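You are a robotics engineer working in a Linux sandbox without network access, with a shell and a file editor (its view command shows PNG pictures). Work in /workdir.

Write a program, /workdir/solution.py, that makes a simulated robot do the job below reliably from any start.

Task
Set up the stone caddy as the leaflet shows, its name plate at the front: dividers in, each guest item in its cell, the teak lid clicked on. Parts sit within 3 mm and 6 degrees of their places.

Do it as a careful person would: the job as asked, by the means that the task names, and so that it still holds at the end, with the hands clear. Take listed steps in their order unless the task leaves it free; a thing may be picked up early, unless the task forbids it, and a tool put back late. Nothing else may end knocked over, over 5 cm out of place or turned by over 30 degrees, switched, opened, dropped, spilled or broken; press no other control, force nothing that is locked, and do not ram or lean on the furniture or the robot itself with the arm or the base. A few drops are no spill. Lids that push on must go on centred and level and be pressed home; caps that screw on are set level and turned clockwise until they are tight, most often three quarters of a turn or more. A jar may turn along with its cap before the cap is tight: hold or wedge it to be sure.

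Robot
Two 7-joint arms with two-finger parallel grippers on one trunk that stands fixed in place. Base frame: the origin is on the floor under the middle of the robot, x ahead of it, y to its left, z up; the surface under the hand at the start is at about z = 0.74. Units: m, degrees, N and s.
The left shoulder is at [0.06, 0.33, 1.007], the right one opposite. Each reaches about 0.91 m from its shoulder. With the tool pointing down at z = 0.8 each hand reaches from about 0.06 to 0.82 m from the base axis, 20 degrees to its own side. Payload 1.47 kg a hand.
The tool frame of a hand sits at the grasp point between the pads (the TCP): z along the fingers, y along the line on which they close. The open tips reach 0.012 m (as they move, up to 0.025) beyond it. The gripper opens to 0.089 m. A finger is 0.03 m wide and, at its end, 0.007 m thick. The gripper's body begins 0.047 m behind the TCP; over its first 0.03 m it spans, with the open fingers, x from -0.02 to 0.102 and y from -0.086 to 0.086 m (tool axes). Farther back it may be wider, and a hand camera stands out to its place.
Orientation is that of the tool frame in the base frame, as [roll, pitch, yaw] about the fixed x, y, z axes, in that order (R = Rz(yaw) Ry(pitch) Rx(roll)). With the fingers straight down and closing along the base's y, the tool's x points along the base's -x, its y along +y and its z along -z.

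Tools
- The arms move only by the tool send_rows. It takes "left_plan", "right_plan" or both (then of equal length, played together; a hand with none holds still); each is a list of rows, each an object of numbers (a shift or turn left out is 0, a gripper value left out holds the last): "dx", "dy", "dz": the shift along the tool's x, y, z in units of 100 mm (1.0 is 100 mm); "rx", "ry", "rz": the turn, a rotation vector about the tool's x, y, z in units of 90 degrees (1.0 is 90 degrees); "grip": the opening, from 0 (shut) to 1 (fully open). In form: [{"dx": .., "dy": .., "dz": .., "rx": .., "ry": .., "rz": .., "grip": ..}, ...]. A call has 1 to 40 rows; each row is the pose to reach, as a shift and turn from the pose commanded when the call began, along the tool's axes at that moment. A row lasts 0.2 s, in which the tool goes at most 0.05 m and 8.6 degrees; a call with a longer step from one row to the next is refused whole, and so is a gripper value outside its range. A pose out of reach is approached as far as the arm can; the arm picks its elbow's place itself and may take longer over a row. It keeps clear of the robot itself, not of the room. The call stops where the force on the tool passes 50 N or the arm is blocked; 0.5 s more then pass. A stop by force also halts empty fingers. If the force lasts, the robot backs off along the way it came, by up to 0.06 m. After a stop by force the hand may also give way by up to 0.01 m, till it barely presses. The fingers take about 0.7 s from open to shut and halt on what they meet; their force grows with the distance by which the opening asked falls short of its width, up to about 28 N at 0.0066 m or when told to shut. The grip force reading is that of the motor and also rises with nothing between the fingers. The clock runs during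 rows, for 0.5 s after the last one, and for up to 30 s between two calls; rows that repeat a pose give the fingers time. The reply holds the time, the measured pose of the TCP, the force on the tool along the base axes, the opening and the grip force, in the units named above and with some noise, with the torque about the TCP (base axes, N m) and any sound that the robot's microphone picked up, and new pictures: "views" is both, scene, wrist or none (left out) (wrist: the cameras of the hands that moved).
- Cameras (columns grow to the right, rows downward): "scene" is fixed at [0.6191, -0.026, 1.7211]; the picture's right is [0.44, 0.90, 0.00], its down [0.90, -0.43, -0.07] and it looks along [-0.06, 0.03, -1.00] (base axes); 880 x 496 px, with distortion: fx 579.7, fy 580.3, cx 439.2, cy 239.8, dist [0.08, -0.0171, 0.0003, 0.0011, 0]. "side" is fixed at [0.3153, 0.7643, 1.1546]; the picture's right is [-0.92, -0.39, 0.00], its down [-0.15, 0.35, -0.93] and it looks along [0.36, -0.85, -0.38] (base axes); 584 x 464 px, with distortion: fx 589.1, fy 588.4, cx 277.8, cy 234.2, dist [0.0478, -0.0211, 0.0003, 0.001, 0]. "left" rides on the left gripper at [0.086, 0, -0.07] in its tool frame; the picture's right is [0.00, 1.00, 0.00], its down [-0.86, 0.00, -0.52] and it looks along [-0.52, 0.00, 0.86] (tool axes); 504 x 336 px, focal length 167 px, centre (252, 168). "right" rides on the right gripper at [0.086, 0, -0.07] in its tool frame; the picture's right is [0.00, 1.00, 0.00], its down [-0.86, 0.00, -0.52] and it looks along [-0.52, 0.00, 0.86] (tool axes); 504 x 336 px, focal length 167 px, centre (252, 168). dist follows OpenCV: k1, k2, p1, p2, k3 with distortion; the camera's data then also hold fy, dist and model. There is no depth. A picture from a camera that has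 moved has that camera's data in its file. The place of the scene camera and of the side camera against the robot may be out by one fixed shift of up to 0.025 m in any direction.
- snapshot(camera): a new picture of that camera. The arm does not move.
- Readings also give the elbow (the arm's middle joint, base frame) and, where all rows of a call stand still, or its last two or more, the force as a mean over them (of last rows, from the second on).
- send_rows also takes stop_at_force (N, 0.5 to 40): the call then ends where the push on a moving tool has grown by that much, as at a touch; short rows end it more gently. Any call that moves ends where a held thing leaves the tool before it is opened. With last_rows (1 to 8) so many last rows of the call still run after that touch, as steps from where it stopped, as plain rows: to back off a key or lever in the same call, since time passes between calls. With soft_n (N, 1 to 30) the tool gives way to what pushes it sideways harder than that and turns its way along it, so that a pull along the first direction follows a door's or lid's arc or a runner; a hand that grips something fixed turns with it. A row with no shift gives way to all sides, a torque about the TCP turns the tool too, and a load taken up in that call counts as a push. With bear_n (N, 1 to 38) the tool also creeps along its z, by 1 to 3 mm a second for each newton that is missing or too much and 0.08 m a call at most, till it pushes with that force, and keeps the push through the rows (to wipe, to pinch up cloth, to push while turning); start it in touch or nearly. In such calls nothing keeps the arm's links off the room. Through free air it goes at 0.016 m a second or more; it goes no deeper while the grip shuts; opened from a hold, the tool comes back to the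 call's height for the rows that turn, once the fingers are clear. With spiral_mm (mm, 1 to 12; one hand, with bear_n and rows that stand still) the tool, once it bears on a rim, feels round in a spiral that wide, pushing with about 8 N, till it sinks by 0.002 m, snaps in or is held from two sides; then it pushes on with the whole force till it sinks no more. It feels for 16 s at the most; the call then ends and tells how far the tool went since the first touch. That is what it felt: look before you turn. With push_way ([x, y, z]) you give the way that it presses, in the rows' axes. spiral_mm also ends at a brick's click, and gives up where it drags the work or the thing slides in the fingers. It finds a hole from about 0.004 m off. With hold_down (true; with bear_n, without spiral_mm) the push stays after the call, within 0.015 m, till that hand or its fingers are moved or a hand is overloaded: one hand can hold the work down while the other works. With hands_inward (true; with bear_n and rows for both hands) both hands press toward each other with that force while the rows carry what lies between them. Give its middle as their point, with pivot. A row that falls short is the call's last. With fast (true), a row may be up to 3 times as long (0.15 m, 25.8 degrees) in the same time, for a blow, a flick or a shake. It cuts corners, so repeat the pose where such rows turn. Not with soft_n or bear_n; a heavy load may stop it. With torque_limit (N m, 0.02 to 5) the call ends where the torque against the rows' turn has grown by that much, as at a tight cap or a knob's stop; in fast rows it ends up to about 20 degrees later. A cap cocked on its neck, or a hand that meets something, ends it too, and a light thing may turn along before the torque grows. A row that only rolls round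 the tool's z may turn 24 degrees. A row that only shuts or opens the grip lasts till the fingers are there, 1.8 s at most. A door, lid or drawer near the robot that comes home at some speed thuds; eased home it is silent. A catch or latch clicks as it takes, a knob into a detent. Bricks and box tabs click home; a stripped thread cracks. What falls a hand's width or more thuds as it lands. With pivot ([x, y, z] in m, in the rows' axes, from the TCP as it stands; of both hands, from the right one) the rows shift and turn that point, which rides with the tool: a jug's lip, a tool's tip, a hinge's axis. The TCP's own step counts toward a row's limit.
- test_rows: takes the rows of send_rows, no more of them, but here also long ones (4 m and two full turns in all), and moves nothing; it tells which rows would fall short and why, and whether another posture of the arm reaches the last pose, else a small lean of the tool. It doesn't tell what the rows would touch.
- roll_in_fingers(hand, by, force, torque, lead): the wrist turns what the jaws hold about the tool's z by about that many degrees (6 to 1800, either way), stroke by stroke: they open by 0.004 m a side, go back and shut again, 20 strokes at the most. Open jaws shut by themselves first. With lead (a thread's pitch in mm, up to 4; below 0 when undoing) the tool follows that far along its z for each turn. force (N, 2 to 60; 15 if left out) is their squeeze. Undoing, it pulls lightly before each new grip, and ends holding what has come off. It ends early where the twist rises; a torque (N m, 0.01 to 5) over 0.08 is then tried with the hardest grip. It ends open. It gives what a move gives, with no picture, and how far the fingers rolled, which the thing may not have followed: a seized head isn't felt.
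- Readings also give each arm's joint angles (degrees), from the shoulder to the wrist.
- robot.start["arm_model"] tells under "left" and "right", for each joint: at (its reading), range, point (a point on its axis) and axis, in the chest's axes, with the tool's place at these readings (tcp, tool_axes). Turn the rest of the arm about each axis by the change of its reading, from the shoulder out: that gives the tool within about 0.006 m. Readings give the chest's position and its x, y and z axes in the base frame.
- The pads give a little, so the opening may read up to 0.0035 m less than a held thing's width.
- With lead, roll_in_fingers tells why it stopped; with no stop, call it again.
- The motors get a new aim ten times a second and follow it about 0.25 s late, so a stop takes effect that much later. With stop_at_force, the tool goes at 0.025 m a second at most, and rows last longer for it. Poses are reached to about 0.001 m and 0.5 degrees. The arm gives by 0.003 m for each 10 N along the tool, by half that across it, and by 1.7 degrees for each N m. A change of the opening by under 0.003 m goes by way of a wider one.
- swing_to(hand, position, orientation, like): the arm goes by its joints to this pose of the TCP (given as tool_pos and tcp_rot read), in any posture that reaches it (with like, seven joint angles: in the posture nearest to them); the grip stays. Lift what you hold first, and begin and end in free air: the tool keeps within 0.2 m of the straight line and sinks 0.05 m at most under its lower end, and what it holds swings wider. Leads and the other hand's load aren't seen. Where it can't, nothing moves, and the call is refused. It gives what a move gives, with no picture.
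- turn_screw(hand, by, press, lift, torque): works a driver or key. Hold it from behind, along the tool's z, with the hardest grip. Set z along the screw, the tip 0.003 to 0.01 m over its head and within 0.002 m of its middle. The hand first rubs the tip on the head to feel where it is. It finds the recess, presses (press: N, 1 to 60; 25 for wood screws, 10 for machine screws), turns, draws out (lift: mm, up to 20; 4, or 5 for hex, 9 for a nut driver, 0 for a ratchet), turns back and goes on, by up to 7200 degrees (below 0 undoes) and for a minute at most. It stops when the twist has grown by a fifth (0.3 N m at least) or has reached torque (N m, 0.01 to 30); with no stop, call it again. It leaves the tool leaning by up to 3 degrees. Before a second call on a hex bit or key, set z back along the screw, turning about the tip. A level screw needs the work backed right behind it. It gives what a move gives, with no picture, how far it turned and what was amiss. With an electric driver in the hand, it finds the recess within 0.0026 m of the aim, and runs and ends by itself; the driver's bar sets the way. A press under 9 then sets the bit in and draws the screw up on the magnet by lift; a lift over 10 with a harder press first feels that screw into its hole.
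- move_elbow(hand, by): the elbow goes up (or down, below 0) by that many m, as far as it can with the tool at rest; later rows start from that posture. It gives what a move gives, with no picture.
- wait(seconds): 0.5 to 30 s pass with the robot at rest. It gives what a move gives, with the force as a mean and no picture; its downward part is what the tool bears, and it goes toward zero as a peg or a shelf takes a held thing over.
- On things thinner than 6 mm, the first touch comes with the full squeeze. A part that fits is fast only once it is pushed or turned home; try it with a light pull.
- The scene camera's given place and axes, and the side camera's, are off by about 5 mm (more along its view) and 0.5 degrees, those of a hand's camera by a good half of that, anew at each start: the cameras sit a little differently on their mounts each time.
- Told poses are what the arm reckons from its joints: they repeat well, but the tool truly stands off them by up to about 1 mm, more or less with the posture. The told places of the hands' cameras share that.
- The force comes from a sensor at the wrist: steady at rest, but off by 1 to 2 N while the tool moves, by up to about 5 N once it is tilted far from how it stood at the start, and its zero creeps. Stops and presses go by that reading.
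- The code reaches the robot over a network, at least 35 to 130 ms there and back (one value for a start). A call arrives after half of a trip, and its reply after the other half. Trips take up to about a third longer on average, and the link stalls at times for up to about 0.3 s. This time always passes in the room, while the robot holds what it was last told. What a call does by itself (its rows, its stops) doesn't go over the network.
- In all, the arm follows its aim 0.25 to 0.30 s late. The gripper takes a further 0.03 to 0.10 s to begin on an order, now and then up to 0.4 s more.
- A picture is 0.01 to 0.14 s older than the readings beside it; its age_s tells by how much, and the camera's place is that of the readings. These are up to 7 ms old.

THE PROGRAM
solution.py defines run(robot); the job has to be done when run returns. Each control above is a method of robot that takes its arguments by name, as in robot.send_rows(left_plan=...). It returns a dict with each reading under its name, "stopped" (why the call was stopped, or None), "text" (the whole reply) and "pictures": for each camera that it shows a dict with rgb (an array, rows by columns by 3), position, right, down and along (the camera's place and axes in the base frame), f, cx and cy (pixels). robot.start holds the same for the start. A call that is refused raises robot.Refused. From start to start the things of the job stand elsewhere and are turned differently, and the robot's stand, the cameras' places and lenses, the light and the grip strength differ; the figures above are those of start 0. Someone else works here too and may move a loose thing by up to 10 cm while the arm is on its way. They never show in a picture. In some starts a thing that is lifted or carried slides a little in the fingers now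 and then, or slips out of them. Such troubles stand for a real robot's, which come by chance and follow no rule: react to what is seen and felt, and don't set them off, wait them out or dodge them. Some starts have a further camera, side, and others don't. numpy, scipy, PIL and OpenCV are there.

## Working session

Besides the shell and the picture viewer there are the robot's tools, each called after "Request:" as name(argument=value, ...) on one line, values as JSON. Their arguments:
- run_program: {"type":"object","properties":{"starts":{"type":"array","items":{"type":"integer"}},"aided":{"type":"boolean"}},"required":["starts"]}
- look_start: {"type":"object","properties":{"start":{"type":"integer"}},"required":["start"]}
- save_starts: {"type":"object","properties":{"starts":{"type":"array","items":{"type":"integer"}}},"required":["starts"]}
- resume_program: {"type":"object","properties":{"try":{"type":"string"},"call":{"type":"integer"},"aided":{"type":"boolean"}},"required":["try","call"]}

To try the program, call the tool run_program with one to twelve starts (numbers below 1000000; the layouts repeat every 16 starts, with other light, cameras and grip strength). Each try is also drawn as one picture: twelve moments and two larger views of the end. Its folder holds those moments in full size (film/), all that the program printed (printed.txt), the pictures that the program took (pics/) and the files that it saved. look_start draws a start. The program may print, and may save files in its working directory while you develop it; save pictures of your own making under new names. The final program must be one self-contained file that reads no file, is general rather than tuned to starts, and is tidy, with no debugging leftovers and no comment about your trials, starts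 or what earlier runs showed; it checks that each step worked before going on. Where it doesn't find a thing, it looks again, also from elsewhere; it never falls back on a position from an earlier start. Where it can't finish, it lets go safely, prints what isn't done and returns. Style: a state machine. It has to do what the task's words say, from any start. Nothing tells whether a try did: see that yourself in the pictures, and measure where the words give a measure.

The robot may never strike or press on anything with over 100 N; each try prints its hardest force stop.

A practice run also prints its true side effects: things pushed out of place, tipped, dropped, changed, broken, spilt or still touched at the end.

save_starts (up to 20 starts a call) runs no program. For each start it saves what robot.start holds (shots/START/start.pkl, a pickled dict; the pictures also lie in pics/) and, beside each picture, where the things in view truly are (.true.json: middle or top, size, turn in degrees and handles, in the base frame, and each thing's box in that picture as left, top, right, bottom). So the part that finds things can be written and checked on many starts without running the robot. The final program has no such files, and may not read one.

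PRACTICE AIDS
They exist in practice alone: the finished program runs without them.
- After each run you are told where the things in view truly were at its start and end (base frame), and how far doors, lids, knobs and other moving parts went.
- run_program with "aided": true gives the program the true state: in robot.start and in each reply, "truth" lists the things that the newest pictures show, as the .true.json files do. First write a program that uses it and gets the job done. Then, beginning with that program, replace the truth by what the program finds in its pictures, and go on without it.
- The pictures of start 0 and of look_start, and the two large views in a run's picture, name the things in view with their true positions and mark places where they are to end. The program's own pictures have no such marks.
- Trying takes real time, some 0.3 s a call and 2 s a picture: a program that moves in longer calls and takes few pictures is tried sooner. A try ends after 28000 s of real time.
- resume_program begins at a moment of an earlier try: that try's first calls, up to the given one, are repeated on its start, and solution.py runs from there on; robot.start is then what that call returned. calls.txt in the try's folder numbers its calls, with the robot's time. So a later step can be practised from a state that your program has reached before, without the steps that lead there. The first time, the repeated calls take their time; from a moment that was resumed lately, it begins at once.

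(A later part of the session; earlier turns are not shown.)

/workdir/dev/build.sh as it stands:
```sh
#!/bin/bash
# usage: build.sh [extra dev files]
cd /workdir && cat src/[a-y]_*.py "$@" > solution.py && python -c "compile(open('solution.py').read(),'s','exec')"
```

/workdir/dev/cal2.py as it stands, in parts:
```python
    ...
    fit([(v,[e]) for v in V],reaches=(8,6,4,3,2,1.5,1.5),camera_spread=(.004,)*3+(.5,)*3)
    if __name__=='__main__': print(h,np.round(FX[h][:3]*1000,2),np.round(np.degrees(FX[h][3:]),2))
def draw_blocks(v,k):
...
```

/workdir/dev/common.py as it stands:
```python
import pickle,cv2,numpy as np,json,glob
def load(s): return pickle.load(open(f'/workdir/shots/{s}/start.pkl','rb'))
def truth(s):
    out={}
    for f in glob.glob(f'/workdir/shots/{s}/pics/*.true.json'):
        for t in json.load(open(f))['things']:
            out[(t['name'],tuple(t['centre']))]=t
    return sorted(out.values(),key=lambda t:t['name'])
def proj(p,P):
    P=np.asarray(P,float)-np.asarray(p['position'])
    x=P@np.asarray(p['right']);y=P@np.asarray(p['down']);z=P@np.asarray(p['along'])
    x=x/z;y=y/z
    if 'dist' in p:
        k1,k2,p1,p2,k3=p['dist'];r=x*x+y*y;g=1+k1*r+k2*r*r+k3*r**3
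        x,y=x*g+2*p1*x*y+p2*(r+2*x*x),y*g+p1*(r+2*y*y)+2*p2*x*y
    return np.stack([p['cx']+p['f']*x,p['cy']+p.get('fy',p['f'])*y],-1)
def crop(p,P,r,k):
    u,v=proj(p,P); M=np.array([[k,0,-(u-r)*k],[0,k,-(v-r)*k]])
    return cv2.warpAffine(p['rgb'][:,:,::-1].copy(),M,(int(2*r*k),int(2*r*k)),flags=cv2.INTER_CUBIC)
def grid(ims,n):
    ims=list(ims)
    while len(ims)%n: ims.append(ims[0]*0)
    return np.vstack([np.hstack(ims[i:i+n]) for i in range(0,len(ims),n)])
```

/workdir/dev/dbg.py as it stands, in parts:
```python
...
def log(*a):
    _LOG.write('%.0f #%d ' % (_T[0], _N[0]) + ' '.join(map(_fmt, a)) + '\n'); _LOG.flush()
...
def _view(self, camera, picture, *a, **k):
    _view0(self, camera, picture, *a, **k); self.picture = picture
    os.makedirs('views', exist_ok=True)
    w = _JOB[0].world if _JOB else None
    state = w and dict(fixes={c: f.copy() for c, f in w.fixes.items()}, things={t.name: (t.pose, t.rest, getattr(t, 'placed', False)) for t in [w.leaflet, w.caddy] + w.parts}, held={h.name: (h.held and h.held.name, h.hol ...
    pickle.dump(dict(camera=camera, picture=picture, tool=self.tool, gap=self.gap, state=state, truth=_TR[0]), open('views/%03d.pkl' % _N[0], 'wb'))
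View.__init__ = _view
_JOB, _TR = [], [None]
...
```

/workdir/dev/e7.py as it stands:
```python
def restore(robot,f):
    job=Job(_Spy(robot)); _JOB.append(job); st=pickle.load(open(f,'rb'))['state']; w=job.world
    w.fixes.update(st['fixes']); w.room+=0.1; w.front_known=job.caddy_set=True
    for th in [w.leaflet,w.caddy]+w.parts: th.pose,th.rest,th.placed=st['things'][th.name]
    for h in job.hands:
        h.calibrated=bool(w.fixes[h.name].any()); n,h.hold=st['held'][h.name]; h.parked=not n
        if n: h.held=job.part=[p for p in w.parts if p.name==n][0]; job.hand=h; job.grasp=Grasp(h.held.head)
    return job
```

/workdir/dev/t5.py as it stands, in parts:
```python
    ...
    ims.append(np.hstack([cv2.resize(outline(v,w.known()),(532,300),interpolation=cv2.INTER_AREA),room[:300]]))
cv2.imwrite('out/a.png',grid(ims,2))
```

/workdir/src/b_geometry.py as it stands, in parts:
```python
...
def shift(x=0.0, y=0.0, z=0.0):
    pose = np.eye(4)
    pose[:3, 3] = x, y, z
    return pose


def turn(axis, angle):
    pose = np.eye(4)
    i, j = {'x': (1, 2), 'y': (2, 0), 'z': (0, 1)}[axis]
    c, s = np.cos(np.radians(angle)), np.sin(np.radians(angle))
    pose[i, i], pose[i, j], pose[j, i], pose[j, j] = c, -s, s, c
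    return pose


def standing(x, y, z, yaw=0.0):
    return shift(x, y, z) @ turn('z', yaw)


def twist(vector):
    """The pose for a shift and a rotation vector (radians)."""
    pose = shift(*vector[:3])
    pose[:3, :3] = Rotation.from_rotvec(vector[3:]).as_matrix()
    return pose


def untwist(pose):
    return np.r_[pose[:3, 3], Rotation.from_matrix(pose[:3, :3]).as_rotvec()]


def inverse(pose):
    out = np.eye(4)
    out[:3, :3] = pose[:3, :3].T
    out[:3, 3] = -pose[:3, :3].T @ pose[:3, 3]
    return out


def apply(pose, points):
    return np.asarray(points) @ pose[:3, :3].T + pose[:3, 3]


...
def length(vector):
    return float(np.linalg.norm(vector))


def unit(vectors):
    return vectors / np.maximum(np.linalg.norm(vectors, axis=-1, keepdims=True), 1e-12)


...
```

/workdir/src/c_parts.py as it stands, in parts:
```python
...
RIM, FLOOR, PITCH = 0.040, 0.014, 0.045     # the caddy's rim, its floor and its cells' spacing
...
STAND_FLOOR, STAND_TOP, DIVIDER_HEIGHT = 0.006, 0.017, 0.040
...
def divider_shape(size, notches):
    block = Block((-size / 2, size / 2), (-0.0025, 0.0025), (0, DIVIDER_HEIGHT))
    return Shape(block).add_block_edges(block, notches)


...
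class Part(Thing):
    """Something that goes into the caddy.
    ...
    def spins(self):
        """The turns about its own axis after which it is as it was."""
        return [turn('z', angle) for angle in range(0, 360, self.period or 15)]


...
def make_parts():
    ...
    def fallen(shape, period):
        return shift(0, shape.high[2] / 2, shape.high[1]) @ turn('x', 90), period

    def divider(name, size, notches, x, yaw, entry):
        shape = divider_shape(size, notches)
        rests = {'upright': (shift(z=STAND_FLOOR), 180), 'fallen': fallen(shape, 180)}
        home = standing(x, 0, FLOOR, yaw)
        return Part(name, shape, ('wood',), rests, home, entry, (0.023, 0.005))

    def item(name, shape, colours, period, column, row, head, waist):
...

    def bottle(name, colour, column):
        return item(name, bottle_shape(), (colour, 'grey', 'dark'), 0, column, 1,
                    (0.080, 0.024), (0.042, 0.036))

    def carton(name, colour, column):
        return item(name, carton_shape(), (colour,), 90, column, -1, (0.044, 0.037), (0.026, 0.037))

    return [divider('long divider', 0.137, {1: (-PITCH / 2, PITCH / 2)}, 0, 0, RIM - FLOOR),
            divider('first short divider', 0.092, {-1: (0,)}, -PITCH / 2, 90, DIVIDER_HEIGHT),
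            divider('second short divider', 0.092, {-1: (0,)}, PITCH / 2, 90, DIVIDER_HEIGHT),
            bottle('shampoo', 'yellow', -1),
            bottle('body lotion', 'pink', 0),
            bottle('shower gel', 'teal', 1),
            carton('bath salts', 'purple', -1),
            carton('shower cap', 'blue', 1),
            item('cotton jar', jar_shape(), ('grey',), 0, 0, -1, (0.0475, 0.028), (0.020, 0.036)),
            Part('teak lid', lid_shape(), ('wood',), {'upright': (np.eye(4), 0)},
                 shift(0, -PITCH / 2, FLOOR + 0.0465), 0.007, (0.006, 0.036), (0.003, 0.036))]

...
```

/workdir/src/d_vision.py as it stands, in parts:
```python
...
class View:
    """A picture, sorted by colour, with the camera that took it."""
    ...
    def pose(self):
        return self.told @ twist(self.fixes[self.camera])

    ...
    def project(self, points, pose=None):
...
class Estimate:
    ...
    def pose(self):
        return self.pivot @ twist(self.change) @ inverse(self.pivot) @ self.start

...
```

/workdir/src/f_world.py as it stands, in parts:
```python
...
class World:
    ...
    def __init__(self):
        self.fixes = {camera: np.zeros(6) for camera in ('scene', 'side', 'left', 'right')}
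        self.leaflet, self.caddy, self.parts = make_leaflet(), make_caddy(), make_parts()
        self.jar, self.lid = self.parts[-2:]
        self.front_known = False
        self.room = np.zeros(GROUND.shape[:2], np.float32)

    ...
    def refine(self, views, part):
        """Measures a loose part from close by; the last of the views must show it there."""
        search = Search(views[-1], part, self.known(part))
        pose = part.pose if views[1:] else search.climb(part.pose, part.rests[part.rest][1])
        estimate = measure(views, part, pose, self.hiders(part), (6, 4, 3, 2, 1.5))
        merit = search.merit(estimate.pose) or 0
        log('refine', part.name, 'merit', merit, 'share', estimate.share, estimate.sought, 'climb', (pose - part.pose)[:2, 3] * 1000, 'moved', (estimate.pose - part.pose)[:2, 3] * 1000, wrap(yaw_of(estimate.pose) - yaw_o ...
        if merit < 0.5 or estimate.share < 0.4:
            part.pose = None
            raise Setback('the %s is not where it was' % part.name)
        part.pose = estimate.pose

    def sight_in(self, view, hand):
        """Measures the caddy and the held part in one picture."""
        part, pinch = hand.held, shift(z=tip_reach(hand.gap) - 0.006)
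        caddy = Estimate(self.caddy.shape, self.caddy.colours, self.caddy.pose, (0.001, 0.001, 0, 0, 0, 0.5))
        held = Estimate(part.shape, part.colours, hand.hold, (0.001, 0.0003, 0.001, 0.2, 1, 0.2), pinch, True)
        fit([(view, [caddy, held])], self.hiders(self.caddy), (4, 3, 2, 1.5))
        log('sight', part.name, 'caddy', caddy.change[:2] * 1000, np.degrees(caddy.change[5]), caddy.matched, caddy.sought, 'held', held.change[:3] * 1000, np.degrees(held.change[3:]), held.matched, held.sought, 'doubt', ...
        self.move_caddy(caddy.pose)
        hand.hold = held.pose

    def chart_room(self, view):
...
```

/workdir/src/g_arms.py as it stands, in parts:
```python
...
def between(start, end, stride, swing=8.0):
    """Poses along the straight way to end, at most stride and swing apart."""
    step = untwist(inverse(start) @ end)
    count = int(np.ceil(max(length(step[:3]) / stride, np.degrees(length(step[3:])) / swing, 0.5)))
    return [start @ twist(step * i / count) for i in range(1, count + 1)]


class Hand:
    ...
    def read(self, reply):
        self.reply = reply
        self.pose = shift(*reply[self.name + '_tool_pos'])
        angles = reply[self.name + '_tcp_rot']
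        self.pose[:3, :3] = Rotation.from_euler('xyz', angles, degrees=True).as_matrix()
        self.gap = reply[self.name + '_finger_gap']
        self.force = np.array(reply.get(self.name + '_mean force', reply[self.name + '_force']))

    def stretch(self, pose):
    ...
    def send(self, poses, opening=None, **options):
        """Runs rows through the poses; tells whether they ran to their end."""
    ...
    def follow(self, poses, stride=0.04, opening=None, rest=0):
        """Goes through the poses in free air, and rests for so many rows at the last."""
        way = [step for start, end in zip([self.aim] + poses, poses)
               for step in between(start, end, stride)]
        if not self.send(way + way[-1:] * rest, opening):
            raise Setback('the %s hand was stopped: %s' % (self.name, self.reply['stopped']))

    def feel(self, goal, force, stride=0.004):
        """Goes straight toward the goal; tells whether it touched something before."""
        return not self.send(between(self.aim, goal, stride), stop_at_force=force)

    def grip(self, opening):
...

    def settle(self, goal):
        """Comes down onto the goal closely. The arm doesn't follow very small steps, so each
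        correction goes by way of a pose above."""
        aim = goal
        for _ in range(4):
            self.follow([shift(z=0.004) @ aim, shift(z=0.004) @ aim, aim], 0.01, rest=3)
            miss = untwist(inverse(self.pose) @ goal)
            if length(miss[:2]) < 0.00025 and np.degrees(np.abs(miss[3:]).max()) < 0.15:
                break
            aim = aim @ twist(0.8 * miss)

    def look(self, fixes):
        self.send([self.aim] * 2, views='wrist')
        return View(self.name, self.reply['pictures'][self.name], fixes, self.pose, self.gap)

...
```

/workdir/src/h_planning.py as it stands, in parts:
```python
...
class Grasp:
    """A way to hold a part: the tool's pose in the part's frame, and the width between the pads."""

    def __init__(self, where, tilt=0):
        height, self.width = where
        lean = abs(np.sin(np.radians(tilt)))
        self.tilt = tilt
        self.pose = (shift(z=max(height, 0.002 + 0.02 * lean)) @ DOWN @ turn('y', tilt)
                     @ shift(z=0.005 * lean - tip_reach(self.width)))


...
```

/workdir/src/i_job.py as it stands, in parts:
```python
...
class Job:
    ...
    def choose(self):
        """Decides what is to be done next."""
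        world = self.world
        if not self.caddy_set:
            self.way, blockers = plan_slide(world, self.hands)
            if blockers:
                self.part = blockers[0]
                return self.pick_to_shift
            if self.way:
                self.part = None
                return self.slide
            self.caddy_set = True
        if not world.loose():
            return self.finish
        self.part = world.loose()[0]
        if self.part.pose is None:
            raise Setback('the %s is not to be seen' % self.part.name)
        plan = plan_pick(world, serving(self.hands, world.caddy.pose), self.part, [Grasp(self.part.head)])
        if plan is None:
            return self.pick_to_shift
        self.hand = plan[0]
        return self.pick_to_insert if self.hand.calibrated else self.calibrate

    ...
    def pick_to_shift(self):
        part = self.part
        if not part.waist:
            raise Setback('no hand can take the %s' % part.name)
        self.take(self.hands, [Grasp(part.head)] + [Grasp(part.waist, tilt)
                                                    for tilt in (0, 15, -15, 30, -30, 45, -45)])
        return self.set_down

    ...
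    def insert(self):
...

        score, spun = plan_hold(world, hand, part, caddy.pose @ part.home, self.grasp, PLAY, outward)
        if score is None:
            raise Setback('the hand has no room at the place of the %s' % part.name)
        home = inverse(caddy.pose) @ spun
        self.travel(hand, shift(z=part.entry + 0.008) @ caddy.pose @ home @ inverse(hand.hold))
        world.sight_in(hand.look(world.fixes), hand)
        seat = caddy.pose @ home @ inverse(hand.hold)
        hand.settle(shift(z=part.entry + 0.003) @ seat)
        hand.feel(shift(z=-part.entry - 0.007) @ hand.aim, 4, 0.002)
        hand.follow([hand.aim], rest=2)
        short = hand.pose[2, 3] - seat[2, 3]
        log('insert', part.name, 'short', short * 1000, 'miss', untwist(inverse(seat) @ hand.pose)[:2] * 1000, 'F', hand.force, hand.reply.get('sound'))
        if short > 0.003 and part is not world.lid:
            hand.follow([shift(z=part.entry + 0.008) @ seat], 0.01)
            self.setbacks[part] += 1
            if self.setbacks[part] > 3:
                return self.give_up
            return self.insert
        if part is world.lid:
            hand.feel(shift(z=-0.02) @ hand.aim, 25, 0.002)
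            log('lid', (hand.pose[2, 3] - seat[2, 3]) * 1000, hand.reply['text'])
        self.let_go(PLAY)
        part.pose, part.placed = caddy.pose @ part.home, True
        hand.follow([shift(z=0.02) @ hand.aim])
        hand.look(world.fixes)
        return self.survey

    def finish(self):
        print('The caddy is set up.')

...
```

```bash
cd /workdir/dev && cat > t7.py <<'E'
from lib import *
import glob
def loadview(f):
    d=pickle.load(open(f,'rb')); return View(d['camera'],d['picture'],d['state']['fixes'],d['tool'],d['gap']),d
if __name__=='__main__':
    _,d=loadview('/workdir/runs/008_start0/views/050.pkl'); C=d['state']['things']['caddy'][0]; fx=d['state']['fixes']
    V=[loadview(f)[0] for f in sorted(glob.glob('/workdir/runs/008_start0/views/0[346]*.pkl'))]
    V=[v for v in V if v.camera=='left'][-6:]
    ims=[]
    for v in V[:5]:
        v.fixes=fx
        eye=v.pose[:3,3]
        slots=[(standing(s*.065,0,RIM,90-90*s)) for s in (-1,1)]+[standing(x,s*.0425,RIM,90*s) for x in (-.0225,.0225) for s in (-1,1)]
        slots.sort(key=lambda S:length((C@S)[:3,3]-eye))
        for S in slots[:2]:
            g=np.stack(np.meshgrid(np.linspace(-.010,.014,360),np.linspace(-.012,.012,360),indexing='xy'),-1)
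            P=apply(C@S,np.dstack([g,0*g[...,0]])); px=v.project(P).astype(np.float32)
            im=cv2.remap(v.rgb,px,None,cv2.INTER_LANCZOS4); im=np.clip((im-60)*1.6,0,255).astype(np.uint8)[:,:,::-1].copy()
            for a in range(-10,15):
                for b in range(-12,13):
                    if a%4==0 and b%3==0: cv2.circle(im,(int((a+10)*15),int((b+12)*15)),1,(0,0,255),-1)
            cv2.putText(im,str(np.round(apply(inverse(C@S),eye)*1000)),(2,14),0,.45,(0,255,0))
            ims.append(im)
    cv2.imwrite('out/a.png',grid(ims,5))
E
python t7.py
```

```text
(no output)
```

View /workdir/dev/out/a.png

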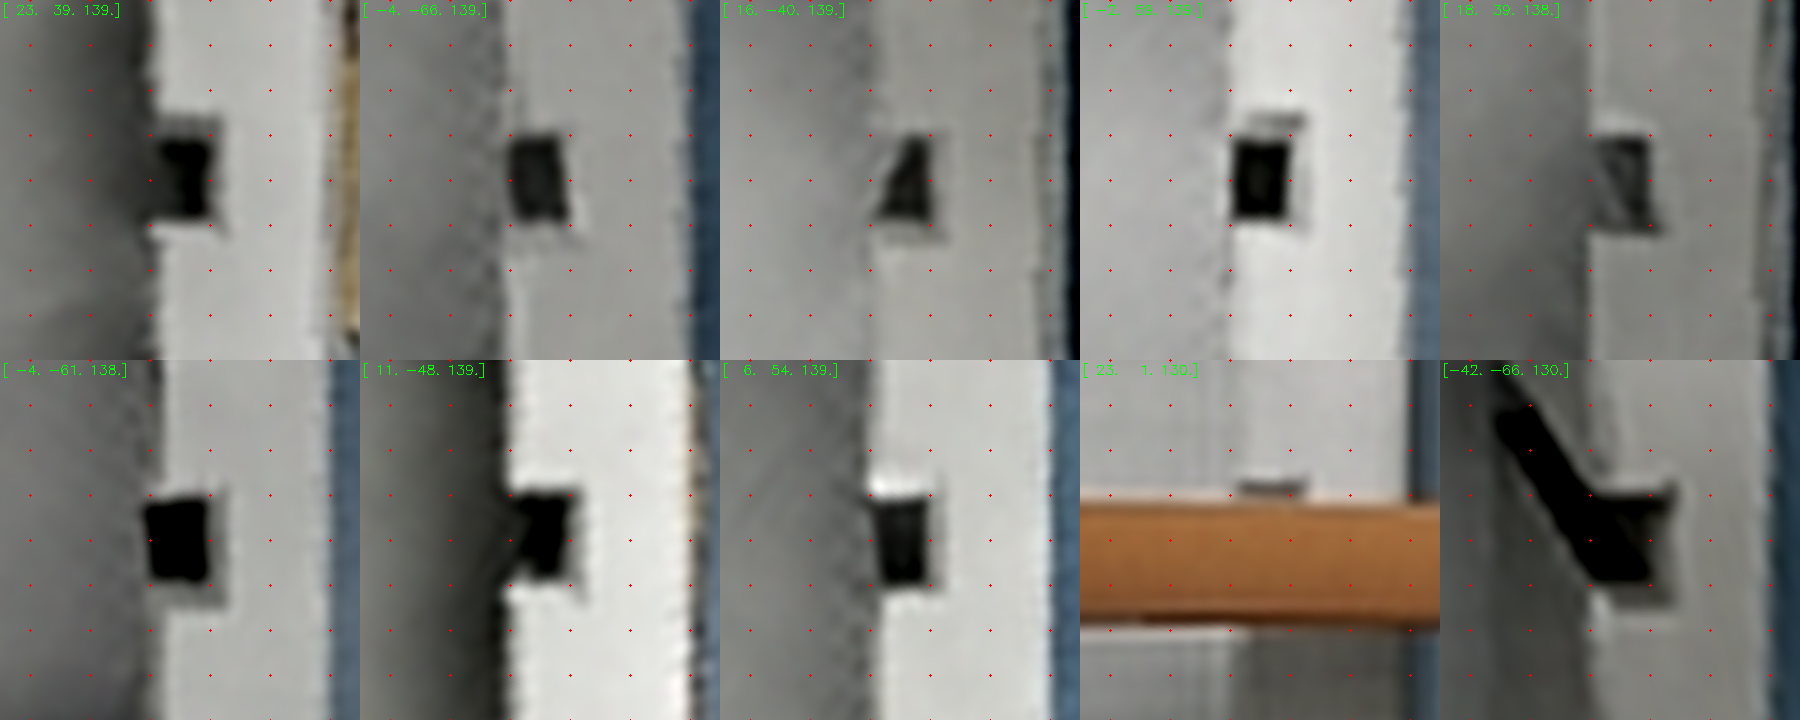

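```bash
cd /workdir && python - <<'E'
p='src/g_arms.py'; s=open(p).read()
a=s.index('    def settle'); b=s.index('    def look')
s=s[:a]+'''    def settle(self, goal):
        """Comes down onto the goal closely. The arm doesn't follow very small steps, so each
        correction goes by way of a pose above, turned a little."""
        for _ in range(5):
            self.follow([goal @ shift(z=-0.005) @ turn('z', 3)] * 2 + [goal], rest=3)
            miss = untwist(inverse(goal) @ self.pose)
            if length(miss[:2]) < 0.0004 and np.degrees(np.abs(miss[3:])).max() < 0.25:
                break
            self.aim = goal @ twist(0.6 * miss)

'''+s[b:]
open(p,'w').write(s)
E
cat > dev/e6.py <<'E'
def run(robot):
    job=restore(robot,'/workdir/runs/009_start0/views/034.pkl'); w=job.world; h=job.hand; part=job.part
    home=max([part.home@s for s in part.spins()],key=lambda s:(w.caddy.pose@s@inverse(h.hold))[:3,0]@h.pose[:3,0])
    def m(seat):
        u=untwist(inverse(seat)@h.pose); return np.r_[u[:3]*1000,np.degrees(u[5])]
    def ft(): return h.pose[:3,:3].T@h.force, h.pose[:3,:3].T@np.array(h.reply['left_wrist_torque'])
    for k,(dx,dy) in enumerate([(0,3.5),(0,0),(0,0),(.7,0),(-.7,0),(0,.7),(0,-.7),(1.3,0),(-1.3,0),(0,1.3),(0,-1.3),(1,1),(-1,-1),(0,2),(2,0)]):
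        h.follow([shift(z=.034)@w.caddy.pose@home@inverse(h.hold)],.01,rest=2)
        hold=h.hold; w.sight_in(h.look(w.fixes),h); seat=w.caddy.pose@home@inverse(h.hold); h.hold=hold
        g=shift(z=.0275)@seat@shift(dx/1000,dy/1000)
        h.settle(g); m0=m(seat); f0=h.force
        g=shift(z=-.0035)@g
        h.follow([g],.001,rest=3)
        log('TRY',dx,dy,'before',m0,'after',m(seat),*ft())
        for r in (.001,.0016):
            if h.force[2]-f0[2]>.8 and k:
                h.send([g@shift(r*np.cos(a),r*np.sin(a)) for a in np.radians(np.arange(0,720,60))]+[g]*3)
                log('TRY    dither',r*1000,m(seat),*ft())
        h.follow([shift(z=seat[2,3]+.034-h.aim[2,3])@h.aim],.01)
E
dev/build.sh dev/dbg.py dev/e7.py dev/e6.py
```

```text
(no output)
```

Request:
resume_program(try="009_start0", call=81)

```text
start 0: the program ran to its end; ended at 393 s after 110 calls; force stops 0; side effects: hk long divider is still touched; picture: runs/013_start0/film.png
truly, at the start (base frame, m): stone caddy middle [0.625, 0.125, 0.76], turned -39.0 degrees; long divider middle [0.543, 0.318, 0.766], turned -86.0 degrees; short divider middle [0.587, 0.321, 0.766], turned -86.0 degrees; short divider middle [0.632, 0.325, 0.766], turned -86.0 degrees; guest shampoo bottle middle [0.452, 0.104, 0.786], turned -179.0 degrees; guest body lotion bottle middle [0.439, -0.028, 0.786], turned -90.0 degrees; guest shower gel bottle middle [0.673, -0.151, 0.786], turned 167.0 degrees; bath salts box middle [0.778, -0.168, 0.769], turned -146.0 degrees; shower cap box middle [0.627, -0.283, 0.769], turned 92.0 degrees; cotton jar middle [0.595, -0.037, 0.766], turned -38.0 degrees; teak lid middle [0.521, -0.047, 0.747], turned 37.0 degrees; divider stand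 middle [0.587, 0.321, 0.748], turned -86.0 degrees
truly, at the end (base frame, m): stone caddy middle [0.522, 0.079, 0.76], turned -90.0 degrees; long divider middle [0.522, 0.078, 0.806], turned -89.0 degrees; short divider middle [0.587, 0.321, 0.766], turned -86.0 degrees; short divider middle [0.632, 0.325, 0.766], turned -86.0 degrees; guest shampoo bottle middle [0.381, 0.104, 0.786], turned -179.0 degrees; guest body lotion bottle middle [0.439, -0.028, 0.786], turned -90.0 degrees; guest shower gel bottle middle [0.673, -0.151, 0.786], turned 167.0 degrees; bath salts box middle [0.778, -0.168, 0.769], turned -146.0 degrees; shower cap box middle [0.627, -0.283, 0.769], turned 92.0 degrees; cotton jar middle [0.595, -0.037, 0.766], turned -38.0 degrees; teak lid middle [0.521, -0.047, 0.747], turned 37.0 degrees; divider stand middle [0.587, 0.321, 0.748], turned -86.0 degrees; leaflet middle [0.85, 0.149, 0.873], turned -92.0 degrees
```

```bash
cd /workdir && grep TRY runs/013_start0/log.txt | cut -c1-330;  grep sight runs/013_start0/log.txt | cut -c26-120
```

```text
186 #4 TRY 0 3.50 before [-0.02 3.63 -28.07 0.13] after [0.47 3.43 -25.87 0.13] [-0.19 0.84 -3.53] [-0.06 -0.17 -0.04]
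193 #9 TRY 0 0 before [0.58 -0.06 -27.38 -0.14] after [0.57 -0.46 -24.88 -0.14] [-0.27 0.09 -1.88] [0.05 0.09 -0.01]
196 #10 TRY    dither 1.00 [0.36 0.14 -24.48 -0.04] [-0.39 0.33 -2.79] [0.02 0.22 0.02]
200 #11 TRY    dither 1.60 [-0.34 -0.27 -24.09 -0.24] [-2.01 -0.30 -0.83] [0.05 -0.02 -0.04]
211 #18 TRY 0 0 before [-0.00 0.20 -27.74 -0.06] after [0.39 -0.20 -24.94 -0.16] [-0.06 0.16 -1.76] [0.06 0.11 -0.02]
215 #19 TRY    dither 1.00 [0.28 0.10 -24.64 -0.06] [-0.51 0.47 -3.69] [0.04 0.23 0.01]
218 #20 TRY    dither 1.60 [-0.31 -0.70 -24.54 -0.16] [-0.53 0.51 -2.97] [0.04 0.18 0.02]
228 #26 TRY 0.70 0 before [0.74 0.27 -27.64 -0.22] after [0.64 -0.03 -25.04 -0.22] [-0.06 0.03 -1.88] [0.02 0.12 -0.01]
231 #27 TRY    dither 1.00 [0.44 -0.03 -24.74 -0.12] [-0.43 -0.09 -3.37] [0.02 0.19 0.06]
235 #28 TRY    dither 1.60 [0.74 -0.03 -24.54 -0.12] [-0.53 0.30 -3.35] [0.04 0.22 0.06]
244 #34 TRY -0.70 0 before [-0.40 -0.09 -27.29 -0.17] after [-0.61 0.20 -24.69 -0.17] [0.52 -0.75 -0.87] [0.06 0.06 0.02]
248 #35 TRY    dither 1.00 [-0.80 -0.30 -23.79 -0.17] [-1.00 -0.18 -0.31] [0.01 -0.05 -0.03]
255 #40 TRY 0 0.70 before [0.15 0.96 -27.84 -0.01] after [-0.04 0.16 -24.64 0.09] [-0.43 -0.24 -1.84] [0.04 0.09 0.03]
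259 #41 TRY    dither 1.00 [-0.14 0.26 -24.64 0.09] [0.59 -0.41 -0.57] [0.09 0.02 0.05]
268 #47 TRY 0 -0.70 before [-0.14 -0.65 -27.65 -0.18] after [-0.14 -0.86 -24.65 -0.28] [-0.17 -0.02 -1.41] [0.04 0.05 -0.02]
271 #48 TRY    dither 1.00 [-0.04 -0.86 -24.65 -0.08] [-0.39 0.95 -3.26] [0.03 0.15 0.02]
275 #49 TRY    dither 1.60 [-0.54 -0.86 -24.55 -0.08] [-0.84 0.58 -3.18] [0.03 0.13 0.00]
282 #54 TRY 1.30 0 before [1.27 -0.23 -27.73 -0.03] after [1.38 -0.63 -24.83 -0.03] [-0.08 0.09 -1.37] [0.05 0.08 -0.01]
286 #55 TRY    dither 1.00 [1.48 -0.23 -24.53 0.07] [-0.02 0.83 -3.04] [-0.01 0.15 0.05]
290 #56 TRY    dither 1.60 [0.79 -1.04 -24.32 -0.03] [-0.98 0.90 -2.80] [-0.01 0.11 0.01]
297 #61 TRY -1.30 0 before [-1.12 0.04 -27.36 0.09] after [-1.19 -0.27 -23.86 0.09] [0.04 0.23 -0.03] [0.00 0.00 0.00]
304 #66 TRY 0 1.30 before [-0.39 1.51 -27.71 -0.07] after [-0.37 0.61 -24.81 0.13] [0.15 -1.82 -1.68] [0.14 0.05 0.10]
308 #67 TRY    dither 1.00 [-0.36 0.61 -24.71 0.13] [-0.54 -0.84 -3.24] [0.07 0.09 0.10]
312 #68 TRY    dither 1.60 [-0.16 0.61 -24.41 0.23] [-0.13 -0.64 -1.54] [0.02 0.14 0.15]
319 #73 TRY 0 -1.30 before [0.16 -1.05 -27.14 -0.08] after [-0.73 -1.27 -24.54 -0.18] [-0.10 1.35 -1.86] [-0.02 0.08 -0.05]
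322 #74 TRY    dither 1.00 [-0.23 -1.36 -24.44 -0.18] [-0.92 2.46 -1.26] [-0.05 0.07 -0.06]
326 #75 TRY    dither 1.60 [-0.82 -1.27 -23.74 -0.08] [-2.77 2.04 -1.39] [-0.06 -0.00 0.05]
337 #82 TRY 1 1 before [1.01 1.23 -27.65 0.07] after [1.22 1.03 -24.06 0.07] [2.60 0.44 -1.99] [-0.02 0.05 0.01]
341 #83 TRY    dither 1.00 [1.23 0.73 -24.16 -0.03] [2.47 1.14 -0.31] [0.01 0.06 -0.04]
348 #88 TRY -1 -1 before [-1.27 -1.01 -27.63 0.05] after [-1.26 -0.71 -24.13 0.05] [-0.60 1.72 -3.57] [0.02 0.01 0.03]
352 #89 TRY    dither 1.00 [-1.66 -0.72 -24.33 0.05] [0.10 1.20 -0.06] [-0.02 -0.06 0.05]
365 #97 TRY 0 2 before [0.41 1.70 -28.05 -0.12] after [0.50 1.30 -27.65 -0.22] [-0.43 1.45 -8.51] [-0.06 -0.27 0.01]
369 #98 TRY    dither 1.00 [0.91 1.20 -27.64 -0.22] [-0.44 1.69 -8.73] [-0.05 -0.23 -0.01]
372 #99 TRY    dither 1.60 [1.00 1.21 -27.54 -0.22] [0.22 0.58 -7.98] [0.01 -0.17 0.02]
385 #107 TRY 2 0 before [1.98 -0.04 -26.99 0.16] after [2.09 -1.14 -26.29 0.26] [-1.56 1.76 -5.53] [-0.05 0.22 0.04]
389 #108 TRY    dither 1.00 [2.48 -0.83 -26.18 0.06] [-0.11 0.02 -3.70] [0.01 0.19 0.00]
392 #109 TRY    dither 1.60 [2.17 -0.34 -25.49 0.06] [-0.24 0.15 -4.05] [-0.03 0.25 0.02]
 caddy [0.15 0.19] -0.02 281 328 held [-0.09 0.02 0.32] [0.03 0.01 -0.01] 81 83 doubt [0.32 0.1
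 caddy [0.07 -0.03] -0.10 287 331 held [-0.15 -0.00 0.11] [-0.01 -0.22 0.01] 80 82 doubt [0.33 
r caddy [0.03 -0.32] 0.08 289 332 held [-0.22 0.01 0.06] [0.01 -0.10 0.01] 80 82 doubt [0.33 0.
r caddy [-0.30 0.35] 0.07 244 327 held [-0.23 0.04 -0.05] [0.06 0.14 -0.01] 78 80 doubt [0.33 0
r caddy [0.04 -0.26] 0.06 298 331 held [-0.20 0.03 0.00] [0.07 0.16 -0.02] 80 82 doubt [0.34 0.
r caddy [-0.22 0.51] 0.05 267 329 held [-0.16 0.03 -0.04] [0.04 0.26 -0.01] 80 82 doubt [0.33 0
r caddy [-0.09 -0.73] -0.05 284 332 held [-0.24 -0.01 -0.05] [0.06 0.26 -0.03] 80 82 doubt [0.3
r caddy [0.05 0.24] 0.05 286 329 held [-0.47 -0.02 -0.12] [0.02 0.38 -0.03] 80 82 doubt [0.34 0
r caddy [-0.03 -0.11] 0.00 275 330 held [-0.39 0.08 -0.17] [0.04 0.58 -0.01] 80 83 doubt [0.35 
r caddy [0.11 0.54] -0.05 276 328 held [-0.39 0.03 -0.21] [0.05 0.58 -0.02] 76 80 doubt [0.36 0
r caddy [-0.17 -0.07] 0.12 286 330 held [-0.44 0.00 -0.24] [0.08 0.51 -0.05] 78 80 doubt [0.35 
r caddy [-0.07 0.08] 0.00 291 331 held [-0.59 0.02 -0.25] [-0.00 0.46 -0.01] 78 80 doubt [0.35 
r caddy [0.08 0.47] 0.01 262 330 held [-0.52 -0.02 -0.24] [0.04 0.51 -0.04] 78 80 doubt [0.35 0
r caddy [-0.20 -0.11] -0.03 287 330 held [0.16 0.03 0.35] [-0.01 -0.62 0.02] 80 83 doubt [0.33 
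er caddy [0.18 0.13] 0.16 272 329 held [0.69 0.03 0.50] [-0.05 -0.53 0.05] 80 84 doubt [0.26 0.
```

```bash
cd /workdir && python - <<'E'
p='src/g_arms.py'; s=open(p).read()
s=s.replace('''        self.force = np.array(reply.get(self.name + '_mean force', reply[self.name + '_force']))
''','''        force = reply.get(self.name + '_mean force', reply[self.name + '_force'])
        self.load = np.array([force, reply[self.name + '_wrist_torque']], float)
''')
s=s.replace('''        return not self.send(between(self.aim, goal, stride), stop_at_force=force)
''','''        start = self.aim
        if self.send(between(start, goal, stride), stop_at_force=force):
            return False
        way = unit((goal - start)[:3, 3])
        self.aim = shift(*way * (way @ (self.pose - goal)[:3, 3])) @ goal
        return True
''')
open(p,'w').write(s)

p='src/c_parts.py'; s=open(p).read()
s=s.replace('''    def divider(name, size, notches, x, yaw, entry):
        shape = divider_shape(size, notches)
        rests = {'upright': (shift(z=STAND_FLOOR), 180), 'fallen': fallen(shape, 180)}
        home = standing(x, 0, FLOOR, yaw)
        return Part(name, shape, ('wood',), rests, home, entry, (0.023, 0.005))
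''','''    def divider(name, shape, home, entry, off_middle):
        rests = {'upright': (shift(z=STAND_FLOOR), 180), 'fallen': fallen(shape, 180)}
        return Part(name, shape, ('wood',), rests, home, entry, (0.021, 0.005, off_middle))

    def short_divider(name, x):
        """It is held beside its middle, where it crosses the long one."""
        return divider(name, divider_shape(0.092, {-1: (0,)}), standing(x, 0, FLOOR, 90),
                       DIVIDER_HEIGHT, -PITCH / 2)
''')
a=s.index("    return [divider('long"); b=s.index("            bottle('shampoo'")
s=s[:a]+'''    long_shape = divider_shape(0.137, {1: (-PITCH / 2, PITCH / 2)})
    return [divider('long divider', long_shape, shift(z=FLOOR), RIM - FLOOR, 0),
            short_divider('first short divider', -PITCH / 2),
            short_divider('second short divider', PITCH / 2),
'''+s[b:]
open(p,'w').write(s)

p='src/h_planning.py'; s=open(p).read()
s=s.replace('''    def __init__(self, where, tilt=0):
        height, self.width = where
''','''    def __init__(self, height, width, off_middle=0.0, tilt=0):
        self.width = width
''').replace("(shift(z=max(height, 0.002 + 0.02 * lean))","(shift(off_middle, 0, max(height, 0.002 + 0.02 * lean))")
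open(p,'w').write(s)

p='src/f_world.py'; s=open(p).read()
s=s.replace("(0.001, 0.0003, 0.001, 0.2, 1, 0.2), pinch, True)","(0.003, 0.0003, 0.003, 0.2, 4, 0.2), pinch, True)").replace("(0.001, 0.001, 0, 0, 0, 0.5))\n        held","(0.0003, 0.0003, 0, 0, 0, 0.2))\n        held")
s=s.replace('''        hand.hold = held.pose
''','''        if length(held.change[:3]) > 0.0015 or np.degrees(length(held.change[3:])) > 2:
            hand.hold = held.pose
''')
s=s.replace("if merit < 0.5 or estimate.share < 0.4:","if merit < 0.3 or estimate.share < 0.5:")
open(p,'w').write(s)

p='src/i_job.py'; s=open(p).read()
s=s.replace("Grasp(self.part.head)","Grasp(*self.part.head)").replace("Grasp(part.head)","Grasp(*part.head)").replace("Grasp(part.waist, tilt)","Grasp(*part.waist, tilt=tilt)")
a=s.index("        hand.settle(shift(z=part.entry + 0.003)"); b=s.index("        if part is world.lid:\n")
s=s[:a]+'''        hand.settle(shift(z=part.entry + 0.003) @ seat)
        if part is not world.lid and not self.lower(seat):
            hand.follow([shift(z=part.entry + 0.008) @ seat], 0.01)
            self.setbacks[part] += 1
            if self.setbacks[part] > 3:
                return self.give_up
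            return self.insert
'''+s[b:]
s=s.replace('''    def finish(self):''','''    def lower(self, seat):
        """Lowers the held part gently. Where it catches, edges away from the touch and goes on.
        Tells whether the tool came down to the seat."""
        hand, part = self.hand, self.part
        free = hand.load
        for _ in range(10):
            bottom = shift(z=seat[2, 3] - 0.002 - hand.aim[2, 3]) @ hand.aim
            hand.feel(bottom, 2.5, 0.0015)
            log('lower', part.name, 'at', untwist(inverse(seat) @ hand.pose)[:3] * 1000, np.degrees(untwist(inverse(seat) @ hand.pose)[3:]))
            if hand.pose[2, 3] < seat[2, 3] + 0.0015:
                return True
            hand.follow([shift(z=-0.0012) @ hand.aim], rest=2)
            force, torque = (hand.load - free) @ hand.pose[:3, :3]
            log('   press', untwist(inverse(seat) @ hand.pose)[:3] * 1000, force, torque)
            if force[2] < -0.7:
                step = np.clip(0.0004 * force[:2], -0.0006, 0.0006)
                if not part.waist and abs(force[1]) < -0.7 * force[2]:
                    touch = -torque[1] / force[2] - hand.hold[0, 3]
                    step[0] -= 0.0007 * np.sign(touch) * (abs(touch) > 0.025)
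                hand.follow([shift(z=0.003) @ hand.aim @ shift(*step)], rest=2)
        return False

    def finish(self):''')
s=s.replace('''            hand.feel(shift(z=-0.02) @ hand.aim, 25, 0.002)
''','''            for i in range(12):
                hand.follow([shift(z=-0.002) @ hand.aim], rest=2)
                log('lid', untwist(inverse(seat) @ hand.pose)[:3] * 1000, hand.load)
                if hand.load[0, 2] > 28: break
''').replace("            log('lid', (hand.pose[2, 3] - seat[2, 3]) * 1000, hand.reply['text'])\n","")
open(p,'w').write(s)

p='dev/dbg.py'; s=open(p).read()
s=s.replace('''    pickle.dump(dict(camera=camera''','''    if _TR[0] and w:
        for h in _JOB[0].hands:
            if h.held and h.name == camera:
                mid = apply(h.pose @ h.hold, h.held.shape.middle)
                ts = [t for t in _TR[0] if h.held.name.replace('first ', '').replace('second ', '') in t['name']]
                if ts:
                    t = min(ts, key=lambda t: length(mid - t['centre']))
                    log('  true-hold', (np.array(t['centre']) - mid) @ h.pose[:3, :3] * 1000, 'tilt', t['tilt'])
    pickle.dump(dict(camera=camera''')
open(p,'w').write(s)
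E
sed -i 's/Grasp(h.held.head)/Grasp(*h.held.head)/' dev/e7.py; dev/build.sh dev/dbg.py
```

```text
(no output)
```

Request:
resume_program(try="008_start0", call=47, aided=true)

```text
start 0: the program ran to its end; ended at 479 s after 221 calls; force stops 0; side effects: hk short divider1 is still touched; picture: runs/014_start0/film.png
truly, at the start (base frame, m): stone caddy middle [0.625, 0.125, 0.76], turned -39.0 degrees; long divider middle [0.543, 0.318, 0.766], turned -86.0 degrees; short divider middle [0.587, 0.321, 0.766], turned -86.0 degrees; short divider middle [0.632, 0.325, 0.766], turned -86.0 degrees; guest shampoo bottle middle [0.452, 0.104, 0.786], turned -179.0 degrees; guest body lotion bottle middle [0.439, -0.028, 0.786], turned -90.0 degrees; guest shower gel bottle middle [0.673, -0.151, 0.786], turned 167.0 degrees; bath salts box middle [0.778, -0.168, 0.769], turned -146.0 degrees; shower cap box middle [0.627, -0.283, 0.769], turned 92.0 degrees; cotton jar middle [0.595, -0.037, 0.766], turned -38.0 degrees; teak lid middle [0.521, -0.047, 0.747], turned 37.0 degrees; divider stand middle [0.587, 0.321, 0.748], turned -86.0 degrees
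truly, at the end (base frame, m): stone caddy middle [0.522, 0.08, 0.76], turned -90.0 degrees; long divider middle [0.521, 0.08, 0.774], turned -90.0 degrees; short divider middle [0.521, 0.103, 0.774], turned 0.0 degrees; short divider middle [0.522, 0.057, 0.82], turned 0.0 degrees; guest shampoo bottle middle [0.381, 0.104, 0.786], turned -179.0 degrees; guest body lotion bottle middle [0.439, -0.028, 0.786], turned -90.0 degrees; guest shower gel bottle middle [0.673, -0.151, 0.786], turned 167.0 degrees; bath salts box middle [0.778, -0.168, 0.769], turned -146.0 degrees; shower cap box middle [0.627, -0.283, 0.769], turned 92.0 degrees; cotton jar middle [0.595, -0.037, 0.766], turned -38.0 degrees; teak lid middle [0.521, -0.047, 0.747], turned 37.0 degrees; divider stand middle [0.587, 0.321, 0.748], turned -86.0 degrees; leaflet middle [0.85, 0.149, 0.873], turned -92.0 degrees
Not done: second short divider, shampoo, body lotion, shower gel, bath salts, shower cap, cotton jar, teak lid
```

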